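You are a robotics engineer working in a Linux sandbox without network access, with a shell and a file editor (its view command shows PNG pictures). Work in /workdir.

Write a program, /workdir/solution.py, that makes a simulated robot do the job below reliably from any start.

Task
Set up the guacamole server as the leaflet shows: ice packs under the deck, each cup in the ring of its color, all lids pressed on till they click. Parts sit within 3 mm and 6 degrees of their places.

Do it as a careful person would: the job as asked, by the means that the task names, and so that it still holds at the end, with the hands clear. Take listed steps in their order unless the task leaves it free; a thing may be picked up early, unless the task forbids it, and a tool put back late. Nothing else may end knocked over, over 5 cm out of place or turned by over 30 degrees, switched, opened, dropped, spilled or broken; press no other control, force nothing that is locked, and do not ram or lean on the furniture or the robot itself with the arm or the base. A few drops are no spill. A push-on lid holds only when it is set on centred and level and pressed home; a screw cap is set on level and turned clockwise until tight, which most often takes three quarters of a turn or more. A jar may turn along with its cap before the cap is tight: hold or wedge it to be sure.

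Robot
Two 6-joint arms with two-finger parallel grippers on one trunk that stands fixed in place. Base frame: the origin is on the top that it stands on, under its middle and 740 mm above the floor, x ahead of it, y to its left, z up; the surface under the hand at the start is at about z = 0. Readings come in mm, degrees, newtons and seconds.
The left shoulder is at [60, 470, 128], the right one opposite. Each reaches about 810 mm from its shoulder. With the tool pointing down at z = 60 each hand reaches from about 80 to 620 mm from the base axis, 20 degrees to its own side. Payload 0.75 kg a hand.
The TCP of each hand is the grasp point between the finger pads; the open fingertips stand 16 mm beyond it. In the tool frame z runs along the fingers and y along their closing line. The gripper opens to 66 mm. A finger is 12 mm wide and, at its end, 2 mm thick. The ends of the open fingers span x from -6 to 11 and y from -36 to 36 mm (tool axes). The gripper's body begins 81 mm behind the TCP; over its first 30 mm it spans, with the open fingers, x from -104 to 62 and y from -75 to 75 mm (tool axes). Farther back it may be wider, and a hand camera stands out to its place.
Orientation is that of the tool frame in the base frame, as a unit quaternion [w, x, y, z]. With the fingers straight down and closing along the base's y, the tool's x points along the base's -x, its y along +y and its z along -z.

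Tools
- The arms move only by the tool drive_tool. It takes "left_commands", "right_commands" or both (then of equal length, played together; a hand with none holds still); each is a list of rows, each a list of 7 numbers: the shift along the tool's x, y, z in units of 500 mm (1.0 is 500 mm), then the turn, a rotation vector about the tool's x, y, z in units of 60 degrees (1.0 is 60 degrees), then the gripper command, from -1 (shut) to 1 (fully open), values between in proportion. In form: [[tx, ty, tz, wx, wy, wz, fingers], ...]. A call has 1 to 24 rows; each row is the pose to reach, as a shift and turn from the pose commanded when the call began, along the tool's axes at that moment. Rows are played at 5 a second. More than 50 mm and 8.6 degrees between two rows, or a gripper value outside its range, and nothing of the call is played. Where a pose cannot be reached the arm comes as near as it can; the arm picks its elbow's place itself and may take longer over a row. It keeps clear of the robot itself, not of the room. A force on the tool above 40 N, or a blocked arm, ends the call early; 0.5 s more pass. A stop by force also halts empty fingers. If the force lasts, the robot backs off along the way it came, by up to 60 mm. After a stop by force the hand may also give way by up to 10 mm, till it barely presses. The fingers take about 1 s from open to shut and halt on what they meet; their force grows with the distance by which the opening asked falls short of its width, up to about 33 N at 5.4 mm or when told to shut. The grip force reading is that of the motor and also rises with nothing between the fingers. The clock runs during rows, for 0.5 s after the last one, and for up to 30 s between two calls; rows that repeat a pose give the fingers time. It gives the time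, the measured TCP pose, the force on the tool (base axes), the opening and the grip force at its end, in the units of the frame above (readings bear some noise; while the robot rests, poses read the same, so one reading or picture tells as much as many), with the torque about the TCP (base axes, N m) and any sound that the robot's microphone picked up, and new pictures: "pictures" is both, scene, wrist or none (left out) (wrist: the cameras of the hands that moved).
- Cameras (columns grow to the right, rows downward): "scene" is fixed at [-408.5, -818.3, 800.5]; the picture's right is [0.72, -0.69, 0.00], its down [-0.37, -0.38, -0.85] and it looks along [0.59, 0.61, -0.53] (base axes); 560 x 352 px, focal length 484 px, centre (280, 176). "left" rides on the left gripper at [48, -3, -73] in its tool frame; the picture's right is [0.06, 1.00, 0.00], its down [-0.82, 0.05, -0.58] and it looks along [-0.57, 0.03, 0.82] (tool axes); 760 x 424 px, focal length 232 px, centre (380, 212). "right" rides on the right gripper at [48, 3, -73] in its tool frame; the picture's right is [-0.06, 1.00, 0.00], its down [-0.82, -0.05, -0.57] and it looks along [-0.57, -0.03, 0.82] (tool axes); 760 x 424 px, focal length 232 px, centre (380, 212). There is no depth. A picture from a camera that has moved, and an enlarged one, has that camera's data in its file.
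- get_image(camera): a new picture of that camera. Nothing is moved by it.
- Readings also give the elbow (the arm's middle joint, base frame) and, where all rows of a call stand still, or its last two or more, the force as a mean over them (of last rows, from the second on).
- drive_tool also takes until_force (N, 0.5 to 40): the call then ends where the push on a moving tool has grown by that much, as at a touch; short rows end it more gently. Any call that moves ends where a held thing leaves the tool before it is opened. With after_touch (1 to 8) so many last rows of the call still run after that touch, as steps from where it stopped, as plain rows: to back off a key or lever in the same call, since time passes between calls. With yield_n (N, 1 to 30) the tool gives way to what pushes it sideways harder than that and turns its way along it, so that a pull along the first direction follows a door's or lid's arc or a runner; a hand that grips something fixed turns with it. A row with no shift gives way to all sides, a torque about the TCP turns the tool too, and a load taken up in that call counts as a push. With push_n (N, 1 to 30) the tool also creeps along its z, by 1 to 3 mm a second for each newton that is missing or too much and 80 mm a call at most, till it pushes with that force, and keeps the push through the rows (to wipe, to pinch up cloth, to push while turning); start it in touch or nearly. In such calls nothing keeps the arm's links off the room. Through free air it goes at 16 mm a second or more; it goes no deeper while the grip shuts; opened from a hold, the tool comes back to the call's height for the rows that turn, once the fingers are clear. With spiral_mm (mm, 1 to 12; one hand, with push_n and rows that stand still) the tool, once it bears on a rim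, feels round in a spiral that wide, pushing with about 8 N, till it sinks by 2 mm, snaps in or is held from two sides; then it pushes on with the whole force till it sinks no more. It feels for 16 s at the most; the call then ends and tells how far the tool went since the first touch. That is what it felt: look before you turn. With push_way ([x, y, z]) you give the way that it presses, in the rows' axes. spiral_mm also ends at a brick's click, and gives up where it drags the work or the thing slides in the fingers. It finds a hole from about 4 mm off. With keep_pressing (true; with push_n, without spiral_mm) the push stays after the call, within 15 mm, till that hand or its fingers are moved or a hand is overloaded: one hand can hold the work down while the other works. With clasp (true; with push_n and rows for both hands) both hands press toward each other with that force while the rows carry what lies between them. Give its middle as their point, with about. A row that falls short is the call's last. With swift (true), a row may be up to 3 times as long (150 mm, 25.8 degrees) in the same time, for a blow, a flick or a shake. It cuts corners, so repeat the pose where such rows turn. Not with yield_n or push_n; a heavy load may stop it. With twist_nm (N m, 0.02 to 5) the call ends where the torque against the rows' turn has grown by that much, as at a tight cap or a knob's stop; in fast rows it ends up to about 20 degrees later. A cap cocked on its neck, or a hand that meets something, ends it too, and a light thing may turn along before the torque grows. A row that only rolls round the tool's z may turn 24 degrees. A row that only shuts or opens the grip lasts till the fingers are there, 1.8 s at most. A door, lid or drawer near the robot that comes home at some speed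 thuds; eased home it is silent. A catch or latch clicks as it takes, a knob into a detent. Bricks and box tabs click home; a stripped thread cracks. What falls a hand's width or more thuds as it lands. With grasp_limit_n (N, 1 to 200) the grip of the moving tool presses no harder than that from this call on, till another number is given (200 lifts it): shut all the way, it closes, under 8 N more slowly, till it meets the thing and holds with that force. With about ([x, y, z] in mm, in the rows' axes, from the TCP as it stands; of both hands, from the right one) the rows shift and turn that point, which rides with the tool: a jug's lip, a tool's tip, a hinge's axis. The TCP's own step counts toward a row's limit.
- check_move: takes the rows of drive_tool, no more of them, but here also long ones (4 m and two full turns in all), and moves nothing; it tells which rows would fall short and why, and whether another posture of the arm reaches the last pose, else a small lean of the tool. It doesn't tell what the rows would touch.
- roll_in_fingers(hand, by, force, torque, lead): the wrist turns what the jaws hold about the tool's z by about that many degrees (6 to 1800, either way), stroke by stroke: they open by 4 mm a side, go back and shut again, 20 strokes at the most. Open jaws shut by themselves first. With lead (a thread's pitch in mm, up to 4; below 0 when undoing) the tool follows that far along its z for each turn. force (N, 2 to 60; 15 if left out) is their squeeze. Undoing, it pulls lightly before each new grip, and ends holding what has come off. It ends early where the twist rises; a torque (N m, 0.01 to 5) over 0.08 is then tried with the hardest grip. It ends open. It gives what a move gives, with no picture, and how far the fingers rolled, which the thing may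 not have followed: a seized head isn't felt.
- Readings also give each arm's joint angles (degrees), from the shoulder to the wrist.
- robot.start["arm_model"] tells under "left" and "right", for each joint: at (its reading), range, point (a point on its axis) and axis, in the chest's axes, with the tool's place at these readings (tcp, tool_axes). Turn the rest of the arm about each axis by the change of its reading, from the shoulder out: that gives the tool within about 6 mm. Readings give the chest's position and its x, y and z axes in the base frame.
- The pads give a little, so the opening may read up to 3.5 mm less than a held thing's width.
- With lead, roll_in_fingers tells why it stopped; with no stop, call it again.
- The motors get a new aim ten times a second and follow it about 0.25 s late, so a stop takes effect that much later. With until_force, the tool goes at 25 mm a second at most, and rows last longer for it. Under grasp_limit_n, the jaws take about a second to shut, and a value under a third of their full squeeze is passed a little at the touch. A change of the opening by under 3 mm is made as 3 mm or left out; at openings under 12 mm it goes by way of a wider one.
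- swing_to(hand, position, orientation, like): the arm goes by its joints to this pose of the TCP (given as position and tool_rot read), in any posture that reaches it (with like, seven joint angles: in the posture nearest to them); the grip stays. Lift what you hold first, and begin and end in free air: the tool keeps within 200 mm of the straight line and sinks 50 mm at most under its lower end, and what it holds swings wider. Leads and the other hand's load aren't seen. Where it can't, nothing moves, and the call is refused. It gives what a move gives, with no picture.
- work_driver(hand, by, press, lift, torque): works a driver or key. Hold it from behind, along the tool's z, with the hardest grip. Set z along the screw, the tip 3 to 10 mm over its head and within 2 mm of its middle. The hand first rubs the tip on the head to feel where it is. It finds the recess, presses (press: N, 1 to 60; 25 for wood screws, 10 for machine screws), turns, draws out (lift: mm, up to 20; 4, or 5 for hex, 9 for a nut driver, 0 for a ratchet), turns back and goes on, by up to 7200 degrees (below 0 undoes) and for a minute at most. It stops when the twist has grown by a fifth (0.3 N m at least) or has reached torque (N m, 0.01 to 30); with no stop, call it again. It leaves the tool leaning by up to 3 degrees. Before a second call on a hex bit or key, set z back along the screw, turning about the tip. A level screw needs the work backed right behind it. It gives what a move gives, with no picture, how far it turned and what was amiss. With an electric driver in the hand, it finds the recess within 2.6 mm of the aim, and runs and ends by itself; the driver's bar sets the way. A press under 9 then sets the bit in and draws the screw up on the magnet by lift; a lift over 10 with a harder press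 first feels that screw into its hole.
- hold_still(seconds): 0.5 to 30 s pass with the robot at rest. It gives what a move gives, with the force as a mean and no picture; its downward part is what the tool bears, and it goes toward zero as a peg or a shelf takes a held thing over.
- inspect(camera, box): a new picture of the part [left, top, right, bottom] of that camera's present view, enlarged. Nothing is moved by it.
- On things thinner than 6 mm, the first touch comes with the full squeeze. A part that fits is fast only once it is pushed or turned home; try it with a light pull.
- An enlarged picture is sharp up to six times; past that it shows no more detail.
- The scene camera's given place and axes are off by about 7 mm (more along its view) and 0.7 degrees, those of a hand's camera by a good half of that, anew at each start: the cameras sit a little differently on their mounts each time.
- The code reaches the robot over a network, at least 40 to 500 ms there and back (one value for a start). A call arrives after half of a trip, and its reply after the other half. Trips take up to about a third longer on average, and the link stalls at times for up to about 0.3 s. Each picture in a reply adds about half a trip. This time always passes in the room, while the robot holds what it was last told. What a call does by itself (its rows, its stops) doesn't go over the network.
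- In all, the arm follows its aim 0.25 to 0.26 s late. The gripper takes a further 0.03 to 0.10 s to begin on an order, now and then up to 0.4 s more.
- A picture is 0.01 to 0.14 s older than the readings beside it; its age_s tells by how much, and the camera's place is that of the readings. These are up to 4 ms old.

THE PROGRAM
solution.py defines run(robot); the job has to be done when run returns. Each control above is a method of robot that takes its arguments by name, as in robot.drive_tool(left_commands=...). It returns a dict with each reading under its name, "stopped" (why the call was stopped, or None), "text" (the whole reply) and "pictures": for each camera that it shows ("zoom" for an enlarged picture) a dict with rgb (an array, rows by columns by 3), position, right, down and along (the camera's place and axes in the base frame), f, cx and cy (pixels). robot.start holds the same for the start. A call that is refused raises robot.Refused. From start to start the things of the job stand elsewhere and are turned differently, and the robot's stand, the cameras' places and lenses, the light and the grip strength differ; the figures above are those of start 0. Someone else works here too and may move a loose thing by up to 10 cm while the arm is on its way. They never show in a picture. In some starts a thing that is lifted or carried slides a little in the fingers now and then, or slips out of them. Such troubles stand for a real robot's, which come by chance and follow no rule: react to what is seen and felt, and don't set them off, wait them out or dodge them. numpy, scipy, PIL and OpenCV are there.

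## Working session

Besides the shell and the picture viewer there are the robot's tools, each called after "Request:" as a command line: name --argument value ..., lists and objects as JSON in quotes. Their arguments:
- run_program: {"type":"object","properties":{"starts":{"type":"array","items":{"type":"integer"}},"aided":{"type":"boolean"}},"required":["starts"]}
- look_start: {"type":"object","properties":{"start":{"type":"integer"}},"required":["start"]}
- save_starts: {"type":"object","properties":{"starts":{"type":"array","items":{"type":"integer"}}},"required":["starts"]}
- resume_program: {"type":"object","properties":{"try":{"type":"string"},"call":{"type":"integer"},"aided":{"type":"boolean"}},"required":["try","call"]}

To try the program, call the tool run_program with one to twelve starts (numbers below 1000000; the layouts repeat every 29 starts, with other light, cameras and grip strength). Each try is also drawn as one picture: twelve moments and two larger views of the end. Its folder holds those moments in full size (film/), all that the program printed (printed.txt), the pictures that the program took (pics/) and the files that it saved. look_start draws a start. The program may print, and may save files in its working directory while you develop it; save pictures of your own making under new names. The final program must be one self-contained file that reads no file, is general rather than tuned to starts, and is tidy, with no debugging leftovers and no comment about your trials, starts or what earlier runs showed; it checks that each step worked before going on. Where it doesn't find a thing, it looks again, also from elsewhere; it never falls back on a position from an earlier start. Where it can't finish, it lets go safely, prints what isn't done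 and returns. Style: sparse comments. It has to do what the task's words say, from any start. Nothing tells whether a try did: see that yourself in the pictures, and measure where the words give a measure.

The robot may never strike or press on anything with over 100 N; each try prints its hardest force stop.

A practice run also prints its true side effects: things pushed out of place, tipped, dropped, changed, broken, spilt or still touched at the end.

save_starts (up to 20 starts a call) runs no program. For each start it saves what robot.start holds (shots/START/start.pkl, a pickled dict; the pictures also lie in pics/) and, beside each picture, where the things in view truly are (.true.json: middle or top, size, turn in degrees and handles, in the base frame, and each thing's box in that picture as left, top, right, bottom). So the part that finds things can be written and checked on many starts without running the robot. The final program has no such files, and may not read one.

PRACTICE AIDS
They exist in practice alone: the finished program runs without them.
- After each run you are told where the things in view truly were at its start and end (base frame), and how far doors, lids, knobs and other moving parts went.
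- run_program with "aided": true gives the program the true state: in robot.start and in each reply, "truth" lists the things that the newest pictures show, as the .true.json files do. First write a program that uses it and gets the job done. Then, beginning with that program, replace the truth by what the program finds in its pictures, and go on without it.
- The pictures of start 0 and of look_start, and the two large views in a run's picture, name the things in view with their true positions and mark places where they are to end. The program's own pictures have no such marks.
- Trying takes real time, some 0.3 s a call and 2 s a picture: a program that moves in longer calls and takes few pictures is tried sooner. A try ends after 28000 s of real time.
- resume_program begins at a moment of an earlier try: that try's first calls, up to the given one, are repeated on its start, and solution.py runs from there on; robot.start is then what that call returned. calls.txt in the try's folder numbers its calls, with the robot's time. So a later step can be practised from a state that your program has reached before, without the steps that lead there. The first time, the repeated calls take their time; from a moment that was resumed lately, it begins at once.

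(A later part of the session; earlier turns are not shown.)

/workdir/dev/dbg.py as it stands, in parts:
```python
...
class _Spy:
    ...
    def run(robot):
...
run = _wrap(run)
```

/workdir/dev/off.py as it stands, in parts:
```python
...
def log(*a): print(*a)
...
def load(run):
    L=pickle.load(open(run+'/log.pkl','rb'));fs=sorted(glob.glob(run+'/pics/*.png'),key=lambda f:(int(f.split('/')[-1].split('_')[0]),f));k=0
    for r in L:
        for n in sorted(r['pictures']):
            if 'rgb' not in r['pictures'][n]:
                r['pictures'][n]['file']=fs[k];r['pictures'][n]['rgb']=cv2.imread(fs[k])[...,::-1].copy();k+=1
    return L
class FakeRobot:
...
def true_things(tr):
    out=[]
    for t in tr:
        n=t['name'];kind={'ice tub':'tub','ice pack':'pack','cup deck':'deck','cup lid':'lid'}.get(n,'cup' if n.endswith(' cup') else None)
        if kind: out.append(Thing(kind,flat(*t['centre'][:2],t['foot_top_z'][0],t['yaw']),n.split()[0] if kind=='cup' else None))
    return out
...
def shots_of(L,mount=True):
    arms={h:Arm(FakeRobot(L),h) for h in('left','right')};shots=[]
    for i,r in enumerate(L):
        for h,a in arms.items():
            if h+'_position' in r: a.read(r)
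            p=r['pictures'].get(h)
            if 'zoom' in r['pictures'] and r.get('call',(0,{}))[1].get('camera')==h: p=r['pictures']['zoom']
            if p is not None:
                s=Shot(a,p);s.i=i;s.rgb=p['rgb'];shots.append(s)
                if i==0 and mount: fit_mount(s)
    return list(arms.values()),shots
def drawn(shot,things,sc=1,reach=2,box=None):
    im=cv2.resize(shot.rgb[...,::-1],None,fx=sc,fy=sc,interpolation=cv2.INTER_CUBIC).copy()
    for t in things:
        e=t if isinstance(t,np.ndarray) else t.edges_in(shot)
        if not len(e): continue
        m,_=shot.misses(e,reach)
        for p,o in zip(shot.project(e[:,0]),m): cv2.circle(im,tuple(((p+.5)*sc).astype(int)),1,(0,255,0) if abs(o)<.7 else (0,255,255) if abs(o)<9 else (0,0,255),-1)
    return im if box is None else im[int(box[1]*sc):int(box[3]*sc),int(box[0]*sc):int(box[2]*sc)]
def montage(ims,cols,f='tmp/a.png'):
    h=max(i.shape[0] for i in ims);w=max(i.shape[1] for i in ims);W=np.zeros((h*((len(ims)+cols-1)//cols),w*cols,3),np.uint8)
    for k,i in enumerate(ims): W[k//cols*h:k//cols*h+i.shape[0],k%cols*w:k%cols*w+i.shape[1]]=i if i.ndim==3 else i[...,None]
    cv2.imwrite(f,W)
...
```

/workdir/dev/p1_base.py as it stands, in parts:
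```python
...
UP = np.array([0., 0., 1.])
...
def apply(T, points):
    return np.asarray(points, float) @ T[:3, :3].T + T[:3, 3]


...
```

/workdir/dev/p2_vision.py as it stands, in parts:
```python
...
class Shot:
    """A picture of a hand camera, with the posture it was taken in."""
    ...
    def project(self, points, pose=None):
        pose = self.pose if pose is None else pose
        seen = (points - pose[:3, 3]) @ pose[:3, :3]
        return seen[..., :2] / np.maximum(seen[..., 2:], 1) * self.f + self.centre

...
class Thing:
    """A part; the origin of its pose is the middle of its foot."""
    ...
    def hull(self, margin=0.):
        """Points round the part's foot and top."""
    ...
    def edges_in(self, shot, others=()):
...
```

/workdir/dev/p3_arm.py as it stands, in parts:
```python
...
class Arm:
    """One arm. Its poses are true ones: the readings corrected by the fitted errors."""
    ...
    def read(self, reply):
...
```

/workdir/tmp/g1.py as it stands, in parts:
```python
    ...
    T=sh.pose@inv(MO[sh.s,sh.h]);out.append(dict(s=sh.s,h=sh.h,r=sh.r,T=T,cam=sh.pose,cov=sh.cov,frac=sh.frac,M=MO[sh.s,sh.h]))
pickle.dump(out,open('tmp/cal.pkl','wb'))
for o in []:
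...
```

```bash
cd /workdir; grep -v 'route\|miss ' runs/019_start1/log.txt | cut -c1-150 | tail -n +5
```

```text
[51 120s] [-1.21 -0.48 -0.13  3.84  1.63  1.32  6.81 -1.52  2.08  0.14  0.45 -0.04  0.1 ]
[51 120s] plan pack [457.56 218.93] direct 6.64 best 6.64 left 10.0 False
[53 127s]   locate pack 1.0 [ 0.   0.   0.  -0.1  0.  -0.1] err [0.5 0.6 0. ] tilt 0 0.1
[59 136s] gripped pack 51.3 [-0.68  1.44 -2.68  0.29  0.17  0.14]
[60 137s]    TRUE in hand pack [-0.8  0.1 12.5] tilt 0 [453.0, 217.0, 24.0] w 51.3
[62 139s]    still 0.85
[62 139s]   in hand pack 0.85 [-0.7  0.1  0.6 -0.3 -0.1 -0. ] err [ 0.2 -0.5 -0.3] tilt 0 0.5
[64 145s]    still 0.87
[64 145s]   in hand pack 0.89 [-0.2  0.1  0.3 -0.  -0.4  0.1] err [-0.3  1.  -0.8] tilt 1 0.6
[64 145s]   base tub 0.87 [ 0.4 -0.2  0.2  0.  -0.   0.1] err [ 0.1 -0.1  0.2] tilt 0 0.0
[69 152s]   down pack [ 0.3 -0.1  1.6  0.1 -0.1 -0.4] F [-7.2 12.2 11.6]
[74 160s]   locate tub 1.0 [-0.4  0.6  0.1 -0.   0.  -0.1] err [-0.3  0.5  0.3] tilt 0 0.0
[74 160s]   sits pack 1.0 [ 0.6 -0.5 -1.5  0.2  0.2 -0.1] err [ 0.7  0.4 -1.4] tilt 0 0.3
[74 160s] SITS pack 1.0 [ 1.1  -1.04 -1.67  0.23  0.2  -0.06]
[74 160s] plan pack [512.06 392.92] direct 23.35 best 23.35 left 10.0 False
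[77 166s]   locate pack 1.0 [-0.5 -0.4  0.1  0.1 -0.   0.1] err [0.1 0.3 0.1] tilt 0 0.1
[83 176s] gripped pack 51.3 [ 0.08  0.91 -0.9   0.16 -0.04 -0.23]
[84 177s]    TRUE in hand pack [ 2.4 -0.3 14.4] tilt 1 [506.0, 390.0, 24.0] w 51.3
[86 178s]    still 0.94
[86 178s]   in hand pack 1.0 [-0.5  0.   0.6  0.3  0.2 -0.2] err [ 0.3  1.3 -0.3] tilt 1 0.7
[90 190s]    still 0.43
[90 190s]   in hand pack 0.8 [-5.1  0.  -0.5  0.  -0.1 -0.2] err [-4.9  0.5 -0.7] tilt 0 0.3
[90 190s]   base tub 0.88 [ 0.3 -0.1 -0.2  0.  -0.  -0.1] err [-0.   0.4  0.1] tilt 0 0.0
[95 197s]   down pack [ 0.8 -1.2  2.9 -0.2 -0.3 -0. ] F [-0.6  0.9 14.5]
[101 207s]   locate tub 0.98 [-0.5  0.  -0.1  0.   0.   0.1] err [-0.6  0.4  0. ] tilt 0 0.1
[101 207s]   sits pack 0.64 [-0.3 -1.5  0.5  0.9 -1.4 -0.4] err [-6.5 -0.2 -2.4] tilt 3 1.7
[101 207s] SITS pack 0.64 [ 0.23 -1.47  0.57  0.89 -1.37 -0.43]
[101 207s] plan deck [260.06 322.67] direct 3.17 best 3.17 left 0.0 False
[103 212s]   locate deck 1.0 [ 0.4  0.4  0.   0.1 -0.  -0.1] err [ 0.2  1.4 -0.5] tilt 0 0.1
[109 222s] gripped deck 11.6 [-0.05 -0.01 -0.51 -0.04  0.29  0.  ]
[110 224s]    TRUE in hand deck [-18.9   0.4  13.4] tilt 1 [255.0, 320.0, 35.0] w 11.6
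[112 225s]    still 0.68
[112 225s]   in hand deck 0.85 [-0.   0.2  0.1 -0.1  0.3 -0. ] err [-0.1  0.8 -0.4] tilt 0 0.5
[115 233s]    still 0.99
[115 233s]   in hand deck 0.98 [ 0.  -0.   0.1 -0.1 -0.   0. ] err [-0.7  0.3  0.2] tilt 1 0.5
[115 233s]   base tub 1.0 [-0.1 -0.6  0.2 -0.   0.   0.1] err [-0.7 -0.2  0.2] tilt 0 0.1
[120 240s]   down deck [ 0.9 -0.1  0.9  0.1 -0.1 -0. ] F [-0.2  0.2 11.4]
[125 248s]   sits deck 1.0 [ 0.9 -0.   0.7 -0.  -0.1 -0. ] err [ 0.3  0.7 -0.6] tilt 0 0.1
[125 248s] SITS deck 1.0 [ 0.94 -0.04  0.69 -0.01 -0.07 -0.03]
[125 248s] plan purple cup [ 337.04 -280.91] direct 6.91 best 6.91 right 0.0 False
[128 254s]   locate purple cup 0.98 [ 0.9  0.1  0.2 -0.  -0.  -0. ] err [ 0.7 -0.3  0.2] tilt 0 0.0
[134 264s] gripped purple cup 55.8 [-0.27  0.56 -0.97  0.    0.05 -0.18]
[135 266s]    TRUE in hand purple cup [ 1.9  0.7 23.6] tilt 0 [334.0, -283.0, 60.0] w 55.8
[137 267s]    still 0.59
[137 267s]   in hand purple cup 1.0 [ 0.4 -0.2 -1.1  0.3 -1.4  0. ] err [-0.5 -0.9  1.8] tilt 0 1.1
[139 271s]    still 0.68
[139 271s]   in hand purple cup 0.74 [ 0.6  0.2 -0.5 -0.1  0.7  0. ] err [-0.3 -0.1  1. ] tilt 1 0.6
[139 271s]   base deck 1.0 [ 0.3 -0.9  0.2 -0.  -0.  -0.2] err [ 0.6 -0.2 -0.4] tilt 0 0.1
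[145 280s]   down purple cup [0.4 0.8 0.1 0.1 0.2 0.1] F [ 3.8  6.4 14.1]
[150 286s]   locate deck 0.99 [-0.3  0.6 -0.  -0.1 -0.   0.1] err [ 0.3 -0.6 -0.4] tilt 0 0.1
[150 286s]   sits purple cup 0.77 [-0.4  0.1  0.8 -1.3  1.  -0. ] err [-0.4 -0.8  1.9] tilt 0 1.6
[150 286s] SITS purple cup 0.77 [-0.25 -0.48  0.74 -1.24  0.99 -0.1 ]
[150 286s] plan red cup [ 472.04 -146.4 ] direct 12.96 best 12.96 right 30.0 False
[152 289s]   locate red cup 0.92 [ 1.1  0.   0.4  0.  -0.  -0. ] err [1.6 0.3 0.4] tilt 0 0.0
[158 298s] gripped red cup 56.1 [ 0.19 -0.01  0.44 -0.01  0.08 -0.23]
[159 300s]    TRUE in hand red cup [10.7  0.9 24.2] tilt 0 [469.0, -149.0, 58.0] w 56.1
[161 302s]    still 0.72
[161 302s]   in hand red cup 0.88 [ 1.3  0.5 -1.4 -0.9  0.5  0.5] err [ 0.1 -0.9  1.1] tilt 0 1.4
[163 307s]    still 0.56
[163 307s]   in hand red cup 1.0 [-0.3 -0.7 -0.4  1.  -0.5 -0.5] err [ 0.  -0.7  1.1] tilt 1 1.1
[163 307s]   base deck 1.0 [-0.1  0.2 -0.2 -0.1 -0.  -0.1] err [ 0.2 -0.4 -0.7] tilt 0 0.2
[169 315s]   down red cup [-0.   0.4  3.8  0.1 -0.4  0.5] F [-0.1 -0.8  8.7]
[174 322s]   locate deck 0.99 [-0.   0.8  0.1  0.   0.1  0.1] err [ 0.2 -0.6 -0.5] tilt 0 0.1
[174 322s]   sits red cup 0.76 [ 0.6  3.   0.2  0.1  1.6 -0. ] err [ 1.4  1.3 -2. ] tilt 3 1.5
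[174 322s] SITS red cup 0.76 [ 0.73  2.17  0.16  0.11  1.52 -0.11]
[174 322s] plan green cup [467.48  80.86] direct 10.01 best 10.01 left 10.0 False
[177 331s]   locate green cup 1.0 [ 0.3  0.1  0.1  0.  -0.   0. ] err [-0.1  0.7  0.1] tilt 0 0.0
[183 340s] gripped green cup 55.8 [ 0.23 -0.01 -1.42  0.15  0.01 -0.01]
[184 342s]    TRUE in hand green cup [ 4.2 -0.2 23.4] tilt 1 [464.0, 78.0, 57.0] w 55.8
[186 343s]    still 0.4
[186 343s]   in hand green cup 1.0 [-0.7 -0.  -0.7  0.1 -1.7 -0. ] err [-0.2  0.2  0.2] tilt 0 1.3
[188 348s]    still 0.87
[188 348s]   in hand green cup 0.93 [ 0.7 -0.1 -0.6  0.   0.8 -0. ] err [-0.   1.5  1.5] tilt 2 1.0
[188 348s]   base deck 0.99 [ 0.1  0.9 -0.2  0.  -0.   0.1] err [ 0.3  0.4 -0.7] tilt 0 0.1
[194 357s]   down green cup [ 0.3 -0.2 -0.1  0.   0.1 -0.1] F [ 2.3 -4.2 13. ]
[199 363s]   locate deck 0.92 [ 0.  -0.2 -0.1  0.1 -0.   0.1] err [ 0.3  0.2 -0.8] tilt 0 0.1
[199 363s]   sits green cup 0.52 [ 0.7  0.8 -1.3 -1.2  0.5 -0. ] err [ 0.3  2.4 -0.4] tilt 0 1.4
[199 363s] SITS green cup 0.52 [ 0.7   0.94 -1.21 -1.27  0.56 -0.08]
[199 363s] plan white cup [ 186.51 -232.  ] direct 6.45 best 6.45 right 10.0 False
[202 370s]   locate white cup 0.96 [ 0.7 -0.   1.4  0.1 -0.  -0. ] err [-0.2 -0.8  1.4] tilt 0 0.1
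[208 380s] gripped white cup 56.1 [ 0.12 -0.42 -0.86 -0.12 -0.    0.19]
[209 381s]    TRUE in hand white cup [-1.6 -0.4 24.8] tilt 0 [185.0, -235.0, 61.0] w 56.1
[211 383s]    still 0.88
[211 383s]   in hand white cup 0.95 [ 0.2 -0.3 -0.5  0.2 -0.2  0. ] err [-0.4 -0.9  1.4] tilt 0 0.5
[213 387s]    still 0.92
[213 387s]   in hand white cup 0.92 [ 0.8  0.2 -0.4 -0.2  0.8 -0. ] err [-0.8 -1.   2.4] tilt 1 0.2
[213 387s]   base deck 1.0 [-0.3 -1.1  0.3  0.  -0.  -0.1] err [ 0.  -0.9 -0.5] tilt 0 0.1
[219 396s]   down white cup [-0.   0.6  1.1  0.1  0.1  0. ] F [ 3.   7.7 15.3]
[224 403s]   locate deck 0.95 [-0.  -0.  -0.1 -0.1  0.1 -0. ] err [ 0.1 -0.9 -0.6] tilt 0 0.1
[224 403s]   sits white cup 0.95 [-0.1  0.7  0.9  0.1  0.3  0. ] err [-0.7 -0.7  1.9] tilt 0 0.2
[224 403s] SITS white cup 0.95 [-0.    0.76  0.83  0.16  0.23  0.03]
[224 403s] plan yellow cup [ 300.04 -154.41] direct 8.55 best 8.55 right 20.0 False
[226 406s]   locate yellow cup 0.7 [ 1.7 -1.9 -0.5 -0.   0.   0. ] err [ 0.3 -0.9 -0.5] tilt 0 0.0
[232 415s] gripped yellow cup 55.8 [ 0.27  0.17 -1.16 -0.09 -0.11 -0.21]
[233 417s]    TRUE in hand yellow cup [ 5.6  0.4 23.8] tilt 0 [299.0, -158.0, 59.0] w 55.8
[235 418s]    still 0.23
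[235 418s]   in hand yellow cup 0.81 [-1.8 -0.6  0.7  0.3 -1.  -0.1] err [ 0.3  0.3 -0.5] tilt 0 1.1
[237 423s]    still 0.31
[237 423s]   in hand yellow cup 0.89 [ 1.  -0.  -2.1  1.   2.  -0.4] err [-0.4 -0.1  0. ] tilt 1 2.0
[237 423s]   base deck 0.96 [0.3 0.4 0.  0.  0.  0.1] err [ 0.4 -0.5 -0.5] tilt 0 0.1
[243 432s]   down yellow cup [ 0.2  0.1  0.6 -0.3  0.2  0.4] F [-2.8 -8.6  7. ]
[248 438s]   locate deck 0.98 [-0.2 -0.2 -0.1 -0.1 -0.  -0. ] err [ 0.2 -0.6 -0.7] tilt 0 0.2
[248 438s]   sits yellow cup 0.74 [-1.3 -1.5 -0.2  0.9 -0.3  0. ] err [-1.3 -2.   0.6] tilt 0 0.9
[248 438s] SITS yellow cup 0.74 [-1.11 -1.31  0.05  1.   -0.3   0.  ]
[248 438s] plan lid [482.67 -17.59] direct 19.82 best 19.82 right 30.0 False
[250 442s]   locate lid 0.69 [ 1.2  0.3 -0.6 -0.1  0.1  0. ] err [ 2.1  0.4 -1.1] tilt 0 0.1
[256 452s] gripped lid 14.3 [ 2.94 -1.42  2.31  0.07  0.01 -0.1 ]
[257 453s]    TRUE in hand lid [ 7.7  0.4 17.9] tilt 0 [478.0, -18.0, 26.0] w 14.3
[259 454s]    still 0.13
[259 454s]   in hand lid 0.44 [-1.7  0.2  0.1  0.3 -0.2 -0.1] err [1.  0.6 0. ] tilt 1 0.4
[261 458s]   base deck 1.0 [ 0.4  0.   0.  -0.  -0.  -0.1] err [ 0.6 -0.6 -0.7] tilt 0 0.2
[266 465s]   down lid [ 0.1  1.2  5.3  0.6  0.1 -0.5] F [ 0.3  0.9 11.1]
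[267 466s]   TEXT heard: snap
[267 466s]   press 12 lid [-2.3 -1.2  2.3 -0.5  0.4  0.4] F [ 0.4  0.7 20.5]
[273 474s]   locate deck 0.98 [ 0.  -0.   0.   0.   0.   0.1] err [ 0.7 -0.7 -0.6] tilt 0 0.2
[273 474s]   sits lid 0.46 [-2.1  0.4 -0.4 -4.9  3.   0.1] err [ 0.9  3.5 -3.2] tilt 3 6.7
[273 474s] SITS lid 0.46 [-1.99  0.35 -0.44 -4.9   2.98 -0.02]
[273 474s] plan lid [129.27 -70.39] direct 7.59 best 7.59 left 0.0 False
[276 483s]   locate lid 0.74 [ 0.9  0.2  0.   0.1  0.  -0. ] err [ 0.6 -0.1 -0.5] tilt 0 0.1
[282 492s] gripped lid 14.3 [ 1.32  0.66  0.57 -0.14  0.31  0.02]
[283 493s]    TRUE in hand lid [ 0.7  0.4 16.4] tilt 0 [129.0, -73.0, 25.0] w 14.3
[285 495s]    still 0.5
[285 495s]   in hand lid 0.58 [-0.5  0.2 -1.6  0.1  6.5  0. ] err [ 0.3 -0.5  1. ] tilt 0 7.0
[287 499s]   base deck 0.96 [-0.6  1.1  0.2  0.   0.  -0.1] err [ 0.   0.4 -0.5] tilt 0 0.1
[292 506s]   down lid [ 1.4 -1.7  9.9 -1.1 -0.5  0.3] F [ 0.5  0.9 25.1]
[296 509s]   base deck 0.96 [ 0.1 -0.2  0.2  0.   0.  -0. ] err [ 0.2  0.1 -0.3] tilt 0 0.1
[301 516s]   down lid [ 1.3  0.4  2.  -0.4  0.   0.2] F [-2.7  4.3 11.5]
[302 517s]   TEXT heard: snap
[302 517s]   press 12 lid [ 1.4  1.2  1.8 -0.3  0.1  0.2] F [ 0.3  0.5 22.7]
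[308 525s]   locate deck 0.91 [-1.1 -0.7 -0.   0.   0.   0.4] err [ 0.1  0.4 -0.3] tilt 0 0.0
[308 525s]   sits lid 0.34 [-0.1  0.5 -0.2 -1.3 -1.4 -0. ] err [0.3 0.3 0.4] tilt 0 1.8
[308 525s] SITS lid 0.34 [ 1.43  1.54 -0.28 -1.34 -1.44 -0.43]
[308 525s] plan lid [ 491.27 -250.48] direct 10.25 best 10.25 right 20.0 False
[311 532s]   locate lid 0.79 [-0.   0.3  0.2 -0.   0.   0. ] err [ 0.9 -0.4 -0.3] tilt 0 0.0
[317 541s] gripped lid 14.3 [ 1.3  -0.39  1.66 -0.05 -0.32  0.2 ]
[318 542s]    TRUE in hand lid [ 6.2  0.6 18.6] tilt 0 [487.0, -252.0, 25.0] w 14.3
[320 544s]    still 0.29
[320 544s]   in hand lid 0.39 [-0.5 -0.  -1.   0.  11.9 -0. ] err [2.1 0.6 1.9] tilt 0 12.1
[322 549s]   base deck 0.95 [ 0.6 -0.9 -0.3 -0.1 -0.   0. ] err [ 0.7 -0.5 -0.6] tilt 0 0.1
[327 556s]   down lid [ 0.  -0.5  0.7 -0.1  0.4 -0.4] F [ 3.2  6.7 12.4]
[328 557s]   TEXT heard: snap
[328 557s]   press 12 lid [-0.5 -1.1  0.  -0.3  0.8 -0.4] F [ 0.8 -0.2 14.9]
[334 564s]   locate deck 0.98 [ 0.1  0.  -0.1 -0.   0.  -0.1] err [-0.1 -0.5 -0.7] tilt 0 0.1
[334 564s]   sits lid 0.28 [-1.1 -0.7  0.5 -0.6  0.2  0. ] err [-0.1  0.  -0.3] tilt 0 2.1
[334 564s] SITS lid 0.28 [-1.2  -0.65  0.63 -0.56  0.15  0.07]
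[334 564s] plan lid [  65.38 -206.48] direct 7.84 best 7.84 right 0.0 False
[336 568s]   locate lid 0.74 [ 0.6  1.  -0.1 -0.  -0.  -0. ] err [-0.4  0.5 -0.6] tilt 0 0.0
[342 578s] gripped lid 14.3 [-0.28  0.11  1.01  0.02  0.04 -0.36]
[343 579s]    TRUE in hand lid [ 2.4 -0.5 17.1] tilt 0 [64.0, -210.0, 27.0] w 14.3
[345 581s]    still 0.19
[345 581s]   in hand lid 0.49 [ 0.8 -0.1 -5.9  0.2 12.9 -0. ] err [-0.4  2.4  5.3] tilt 0 13.1
[347 586s]   base deck 1.0 [ 0.3  0.3  0.   0.  -0.  -0.1] err [ 0.2 -0.2 -0.6] tilt 0 0.1
[352 592s]   down lid [ 0.4 -0.2  8.9  0.6  0.1 -0.2] F [-1.9 -4.1 18.6]
[353 594s]   press 12 lid [ 0.3 -0.4  8.7  0.9  0.5 -0.1] F [-2.2 -4.2 21.3]
[357 597s]   base deck 0.98 [ 0.5  0.3 -0.1 -0.  -0.   0.2] err [ 0.7 -0.9 -0.7] tilt 0 0.1
[362 604s]   down lid [ 0.5  0.3  8.7  0.6 -0.1 -0.1] F [ 1.5  3.3 19.7]
[363 605s]   press 12 lid [ 0.6  0.1  8.5  0.8  0.1 -0.4] F [ 1.6  0.3 24.6]
[367 609s]   base deck 1.0 [-0.5  0.5  0.1  0.   0.   0. ] err [ 0.2 -0.4 -0.6] tilt 0 0.1
[372 615s]   down lid [ 1.2  1.1  8.3  0.8 -0.2  0.1] F [ 0.2  2.2 19.9]
[373 616s]   press 12 lid [1.  0.5 7.7 1.  0.1 0.2] F [ 5.8  8.4 28. ]
[377 620s]   base deck 0.98 [ 0.2 -0.3  0.1 -0.  -0.   0.1] err [ 0.4 -0.7 -0.5] tilt 0 0.1
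[382 627s]   down lid [-0.1 -0.2  7.6  0.5 -0.1  0. ] F [-0.8 -1.8 17.6]
[383 628s]   press 12 lid [-0.1 -0.4  7.5  0.5  0.2 -0.1] F [-3.9 -6.1 21.8]
[387 632s]   base deck 0.98 [ 0.1  0.3 -0.1  0.  -0.  -0. ] err [ 0.5 -0.4 -0.6] tilt 0 0.1
[392 638s]   down lid [1.1 1.  7.5 0.7 0.1 0.2] F [-4.2 -7.7 15. ]
[393 639s]   press 12 lid [1.1 0.8 7.4 0.9 0.2 0.1] F [ 3.5  3.1 25.1]
[397 643s]   base deck 1.0 [-0.1 -0.2  0.1  0.  -0.   0. ] err [ 0.3 -0.6 -0.5] tilt 0 0.1
[402 649s]   down lid [0.  1.5 7.4 0.7 0.1 0.2] F [ 1.8  2.3 20. ]
[403 650s]   press 12 lid [0.  1.3 7.3 0.9 0.2 0.1] F [ 1.3  0.4 22.1]
[407 654s]   base deck 1.0 [ 0.4  0.1 -0.1  0.  -0.  -0.1] err [ 0.7 -0.5 -0.6] tilt 0 0.1
[412 661s]   down lid [ 0.7 -0.1  7.4  0.6 -0.3 -0.2] F [ 2.1  3.1 20. ]
[413 662s]   press 12 lid [ 0.8 -0.2  7.3  0.8 -0.  -0.3] F [-1.3 -3.4 22.5]
[417 666s]   base deck 0.97 [-0.1 -0.2  0.  -0.  -0.   0.1] err [ 0.6 -0.7 -0.6] tilt 0 0.1
[422 672s]   down lid [ 0.9  1.5  7.2  0.6 -0.2  0.1] F [ 4.   6.2 17.7]
[423 674s]   press 12 lid [ 0.8  1.   7.   0.8  0.  -0.1] F [ 1.3 -0.5 20.4]
[425 676s] TROUBLE the lid does not go into its place
[433 689s] plan lid [ 272.3  -206.42] direct 7.94 best 7.94 right 0.0 False
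[435 692s]   locate lid 0.18 [-0.9 -3.  -0.5  0.  -0.  -0. ] err [-1.1 -1.2  6.4] tilt 0 1.1
[435 692s]   locate2 lid 0.39 [-1.9 -4.1 -0.7 -0.9  0.5  0.7] err [-2.  -2.2  6.2] tilt 0 0.1
[437 695s]   locate lid 0.79 [-1.1 -3.1 -0.4 -0.   0.  -0. ] err [-1.3 -1.3  6.5] tilt 0 1.0
[437 695s] plan lid [ 271.21 -209.48] direct 7.94 best 7.94 right 0.0 False
[439 698s]   locate lid 0.46 [-1.1 -0.9 -0.7 -0.   0.1 -0. ] err [-2.3 -2.2  5.9] tilt 0 0.9
[439 698s]   locate2 lid 0.48 [-1.1 -1.2 -0.7 -0.9  0.6  0.7] err [-2.2 -2.3  5.8] tilt 0 0.1
[441 701s]   locate lid 0.82 [-0.2 -0.4 -0.2 -0.   0.  -0. ] err [-1.5 -1.7  6.3] tilt 0 1.0
[441 701s] plan lid [ 270.99 -209.91] direct 7.94 best 7.94 right 0.0 False
[443 704s]   locate lid 0.46 [-0.7 -0.3 -0.6 -0.   0.1 -0. ] err [-2.2 -2.   5.7] tilt 0 0.9
[443 704s]   locate2 lid 0.48 [-0.8 -0.6 -0.7 -0.9  0.6  0.7] err [-2.2 -2.1  5.6] tilt 0 0.1
[445 706s]   locate lid 0.84 [ 0.1 -0.1 -0.2 -0.  -0.  -0. ] err [-1.4 -1.8  6.1] tilt 0 1.0
[445 706s] plan lid [ 271.11 -210.05] direct 7.94 best 7.94 right 0.0 False
[447 709s]   locate lid 0.36 [-0.5 -0.1 -0.6 -0.1  0.1 -0. ] err [-1.9 -2.   5.5] tilt 0 0.9
[447 709s]   locate2 lid 0.45 [-0.7 -0.4 -0.5 -0.9  0.6  0.7] err [-1.9 -2.1  5.5] tilt 0 0.1
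[449 712s]   locate lid 0.84 [ 0.  -0.1 -0.2 -0.  -0.  -0. ] err [-1.3 -2.   5.8] tilt 0 0.9
[449 712s] plan lid [ 271.15 -210.17] direct 7.94 best 7.94 right 0.0 False
[451 715s]   locate lid 0.41 [-0.5 -0.3 -0.6 -0.1  0.1 -0. ] err [-1.8 -2.3  5.2] tilt 0 0.8
[451 715s]   locate2 lid 0.51 [-0.6 -0.5 -0.7 -0.8  0.6  0.6] err [-1.8 -2.3  5.1] tilt 0 0.1
[457 724s] gripped lid 14.3 [ 0.16 -0.47  0.24 -0.1  -0.17 -0.04]
[458 726s]    TRUE in hand lid [-1.5  0.8 21.3] tilt 0 [269.0, -210.0, 28.0] w 14.3
[460 727s]    still 0.0
[460 727s]   in hand lid 0.57 [-2.8 -0.1  3.4 -0.2  5.8  0. ] err [1.1 0.4 1.8] tilt 1 6.0
[462 731s]   base deck 1.0 [-0.2 -0.3  0.  -0.  -0.  -0.1] err [ 0.4 -1.  -0.5] tilt 0 0.2
[467 738s]   down lid [ 0.5  0.6  1.3  0.4 -0.  -0.2] F [-3.1 -5.5  7.4]
[468 739s]   press 12 lid [ 0.6  0.5  1.   0.5  0.5 -0.5] F [ 1.3  0.6 17.7]
[469 740s]   TEXT heard: snap
[469 740s]   press 18 lid [ 0.5  0.1  0.   0.9  1.  -0.8] F [ 5.8  6.  22.3]
[475 747s]   locate deck 0.95 [-0.   0.1  0.  -0.   0.   0. ] err [ 0.4  0.2 -0.5] tilt 0 0.1
[475 747s]   sits lid 0.31 [-0.3  0.9 -0.5  5.2 -1.2 -0. ] err [0.1 0.7 0.9] tilt 0 3.9
[475 747s] SITS lid 0.31 [-0.34  0.74 -0.49  5.21 -1.25 -0.05]
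[475 747s] plan lid [ 526.39 -384.4 ] direct 7.84 best 7.84 right 0.0 False
[477 752s]   locate lid 0.53 [-0.1  1.2  0.4 -0.   0.  -0. ] err [ 1.2 -0.4 -0.1] tilt 0 0.0
[477 752s]   locate2 lid 0.52 [ 0.   1.3  0.2 -0.  -0.  -0.9] err [ 1.3 -0.3 -0.3] tilt 0 0.0
[483 761s] gripped lid 14.3 [ 1.99 -2.58  1.65  0.29 -0.39  0.16]
[484 762s]    TRUE in hand lid [ 1.6  1.  18.6] tilt 0 [525.0, -383.0, 24.0] w 14.1
[486 764s]    still 0.27
[486 764s]   in hand lid 0.59 [-0.7 -0.2 -1.4  0.2  1.7 -0. ] err [ 0.3 -0.5  1.7] tilt 0 1.8
[487 769s]    TRUE SLIDE lid [ 2.1 -0.5 16.1] tilt 2 [279.0, -32.0, 120.0] w 14.1
[488 770s]   base deck 1.0 [-0.2 -0.3 -0.   0.   0.  -0.1] err [ 0.2 -0.2 -0.5] tilt 0 0.1
[493 776s]   TEXT heard: snap
[493 776s]   down lid [ 0.6 -0.  -0.9 -0.   0.2  0.1] F [ 4.5  7.6 13.6]
[499 784s]   locate deck 0.92 [-0.1  0.2 -0.1 -0.   0.   0. ] err [ 0.1  0.1 -0.6] tilt 0 0.1
[499 784s]   sits lid 0.52 [-0.4 -0.2 -0.3  0.5  0.5  0. ] err [-0.3 -0.6  1.1] tilt 0 0.9
[499 784s] SITS lid 0.52 [-0.41 -0.43 -0.25  0.56  0.45 -0.05]
[500 787s] cpu 45.76
```

View /workdir/runs/019_start1/film.png

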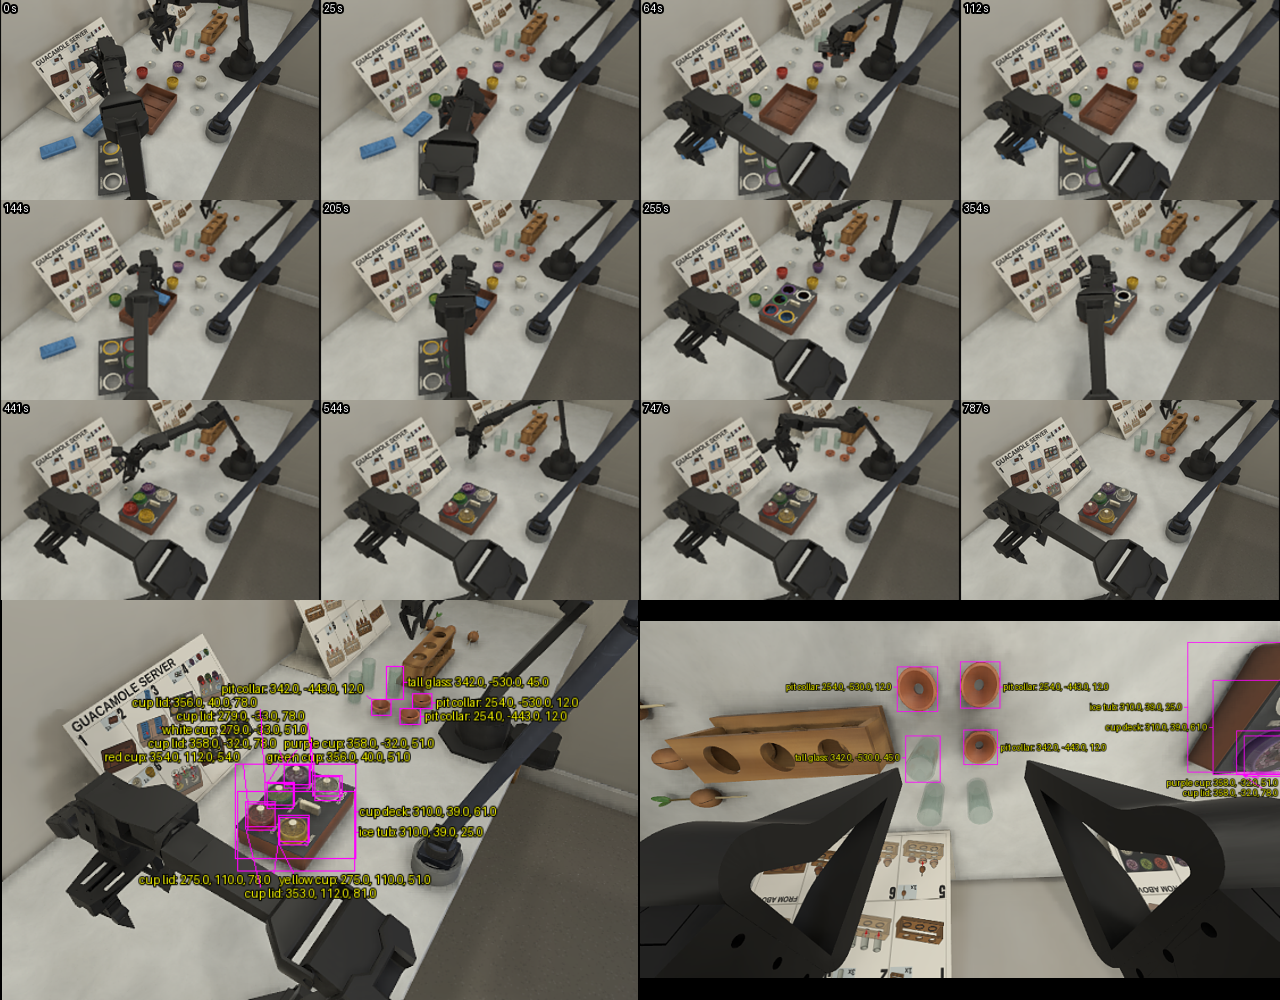

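```bash
cd /workdir && rm -f tmp/a.png && cat >> dev/off.py <<'E'

def cases(run,tags=None,kinds=None):
    """every logged fit of a run: (record, shot, thing, things, truth of thing, G)"""
    L=pickle.load(open(run+'/log.pkl','rb'));fs=sorted(glob.glob(run+'/pics/*.png'),key=lambda f:(int(f.split('/')[-1].split('_')[0]),f));k=0
    for r in L:
        for n in sorted(r['pictures']): r['pictures'][n]['file']=fs[k];k+=1
    cal=pickle.load(open(run+'/cal.pkl','rb'));G=cal[3]
    arms={h:Arm(FakeRobot(L),h) for h in('left','right')}
    for a,(e,m) in zip(arms.values(),cal[0]): a.errors,a.mount=e,m
    def shot(i):
        r=L[i];h=[h for h in arms if h in r['pictures']][0];a=arms[h];a.read(r if h+'_position' in r else L[i-1]);p=dict(r['pictures'][h]);p['rgb']=cv2.imread(p['file'])[...,::-1].copy()
        s=Shot(a,p);s.i=i;s.rgb=p['rgb'];s.tool=a.pose;return s
    for i in [i for i,r in enumerate(L) if r['pictures'] and i][:16]: shot(i)
    for f in pickle.load(open(run+'/fits.pkl','rb')):
        things=[Thing(*t) for t in f['things']];th=things[f['k']]
        if f['k']<0 or tags and f['tag'] not in tags or kinds and th.kind not in kinds: continue
        i=max(j for j in range(f['i']+1) if L[j]['pictures'])
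        p=apply(G@th.pose,MID[th.kind]*UP);c=[t for t in L[i]['truth'] or [] if NAMES.get(t['name'],t['name'])==th.name]
        t=dict(min(c,key=lambda t:norm(t['centre']-p))) if c else None
        if t: t['mid']=apply(inv(G),t['centre'])
        f['run']=run[5:8]+run[14:];f['L']=L;f['G']=G;f['shot']=shot
        yield f,shot(i),th,things,t
NAMES={'ice tub':'tub','ice pack':'pack','cup deck':'deck','cup lid':'lid'};MID=dict(tub=25,pack=10,deck=17.5,lid=10.5,cup=23)
def crop(s,th,others=(),size=380,text='',pad=15,dots=True):
    px=s.project(th.hull());lo=np.maximum(px.min(0)-pad,0);hi=np.minimum(px.max(0)+pad,s.rgb.shape[1::-1]);sc=size/max(hi-lo)
    im=drawn(s,[th.edges_in(s,others)] if dots else [],sc,box=(*lo,*hi)).copy();cv2.putText(im,text,(2,12),0,.42,(255,0,255),1);return im
E
cat > tmp/t5.py <<'E'
exec(open('dev/off.py').read())
ims=[]
for f,s,th,things,t in cases('runs/019_start1',None,['pack','lid']):
    if (f['i'],f['tag']) in [(90,'in hand'),(101,'sits')] or f['tag']=='in hand' and th.kind=='lid':
        ims.append(crop(s,th,size=480,text=f"{f['i']} {f['tag']} {f['share']:.2f}"))
montage(ims,3)
E
python tmp/t5.py
```

```text
(no output)
```

View /workdir/tmp/a.png

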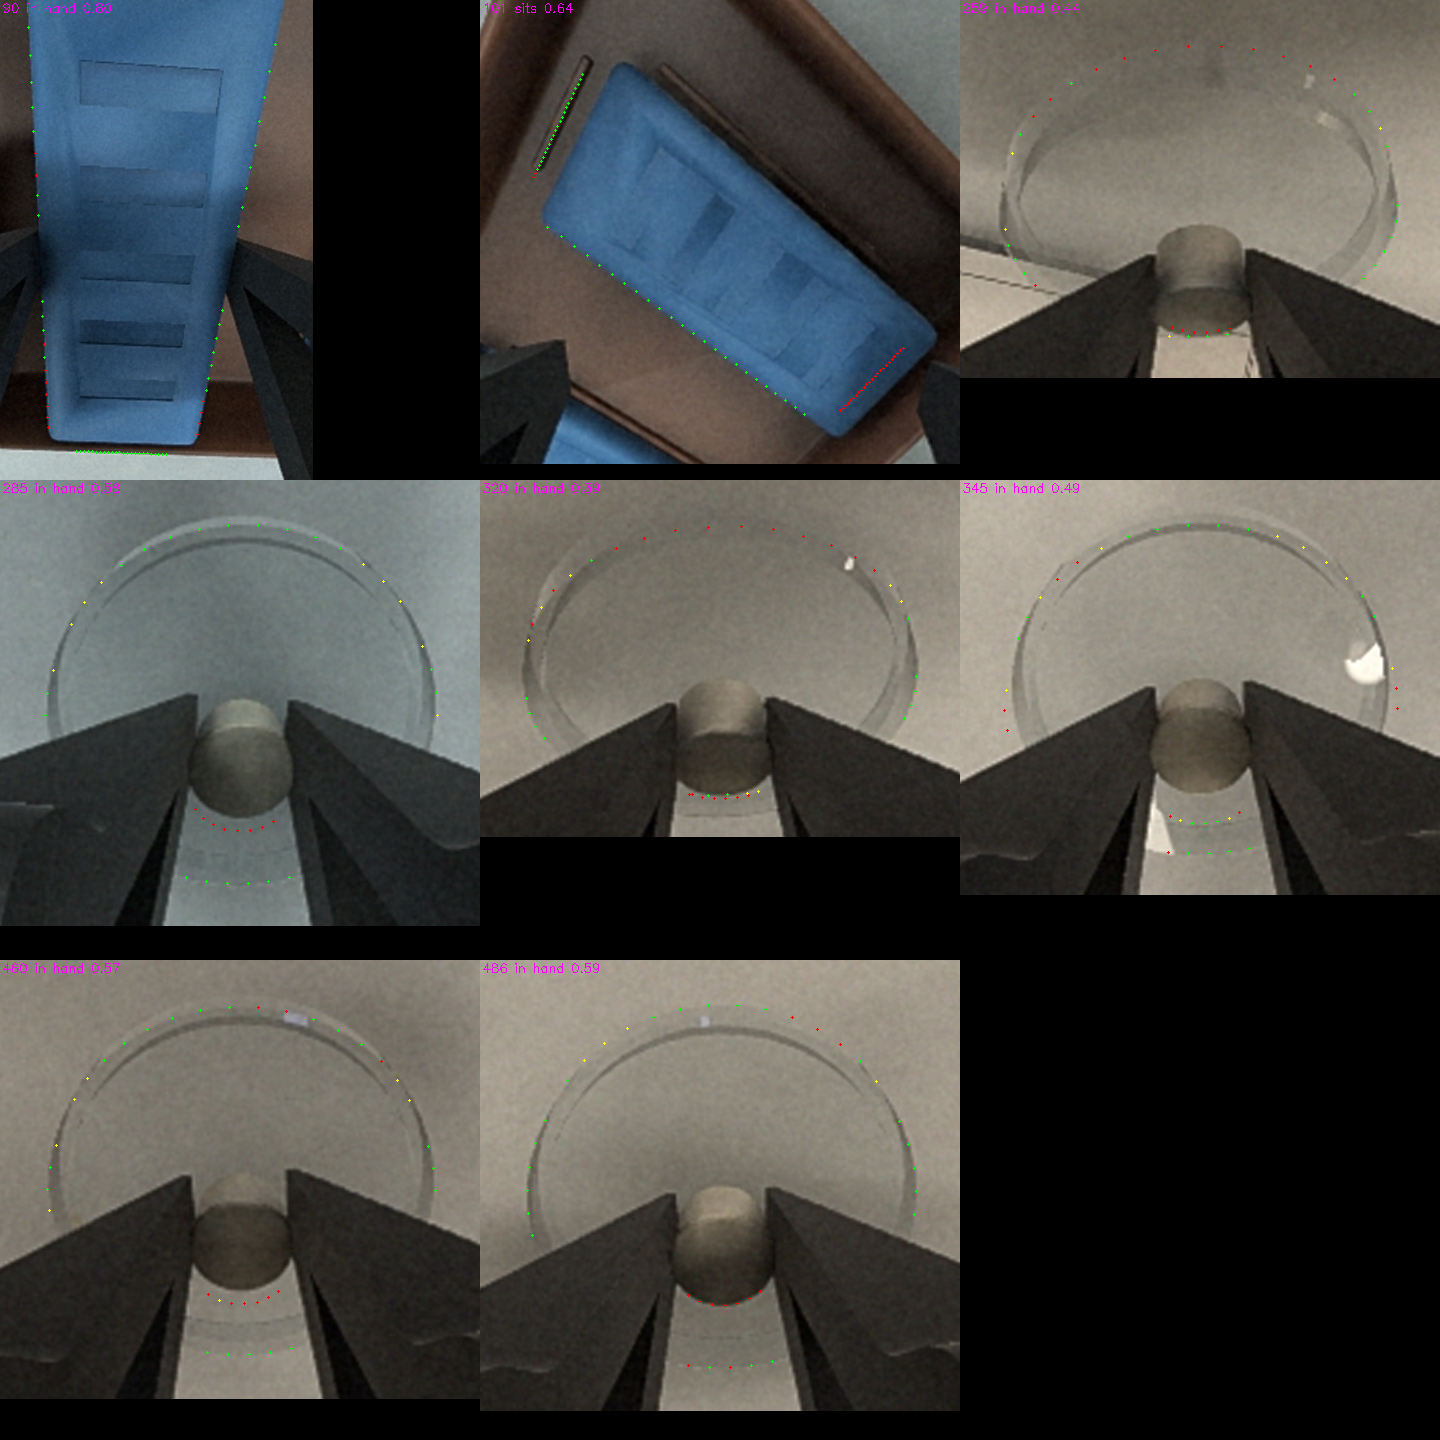

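```bash
cd /workdir && rm -f tmp/a.png && cat > tmp/t5.py <<'E'
exec(open('dev/off.py').read())
ims=[]
for f,s,th,things,t in cases('runs/019_start1',None,['cup']):
    ims.append(crop(s,th,things if f['tag']!='in hand' else (),size=330,text=f"{f['i']} {f['tag']} {f['share']:.2f}"))
montage(ims,4)
E
python tmp/t5.py
```

```text
(no output)
```

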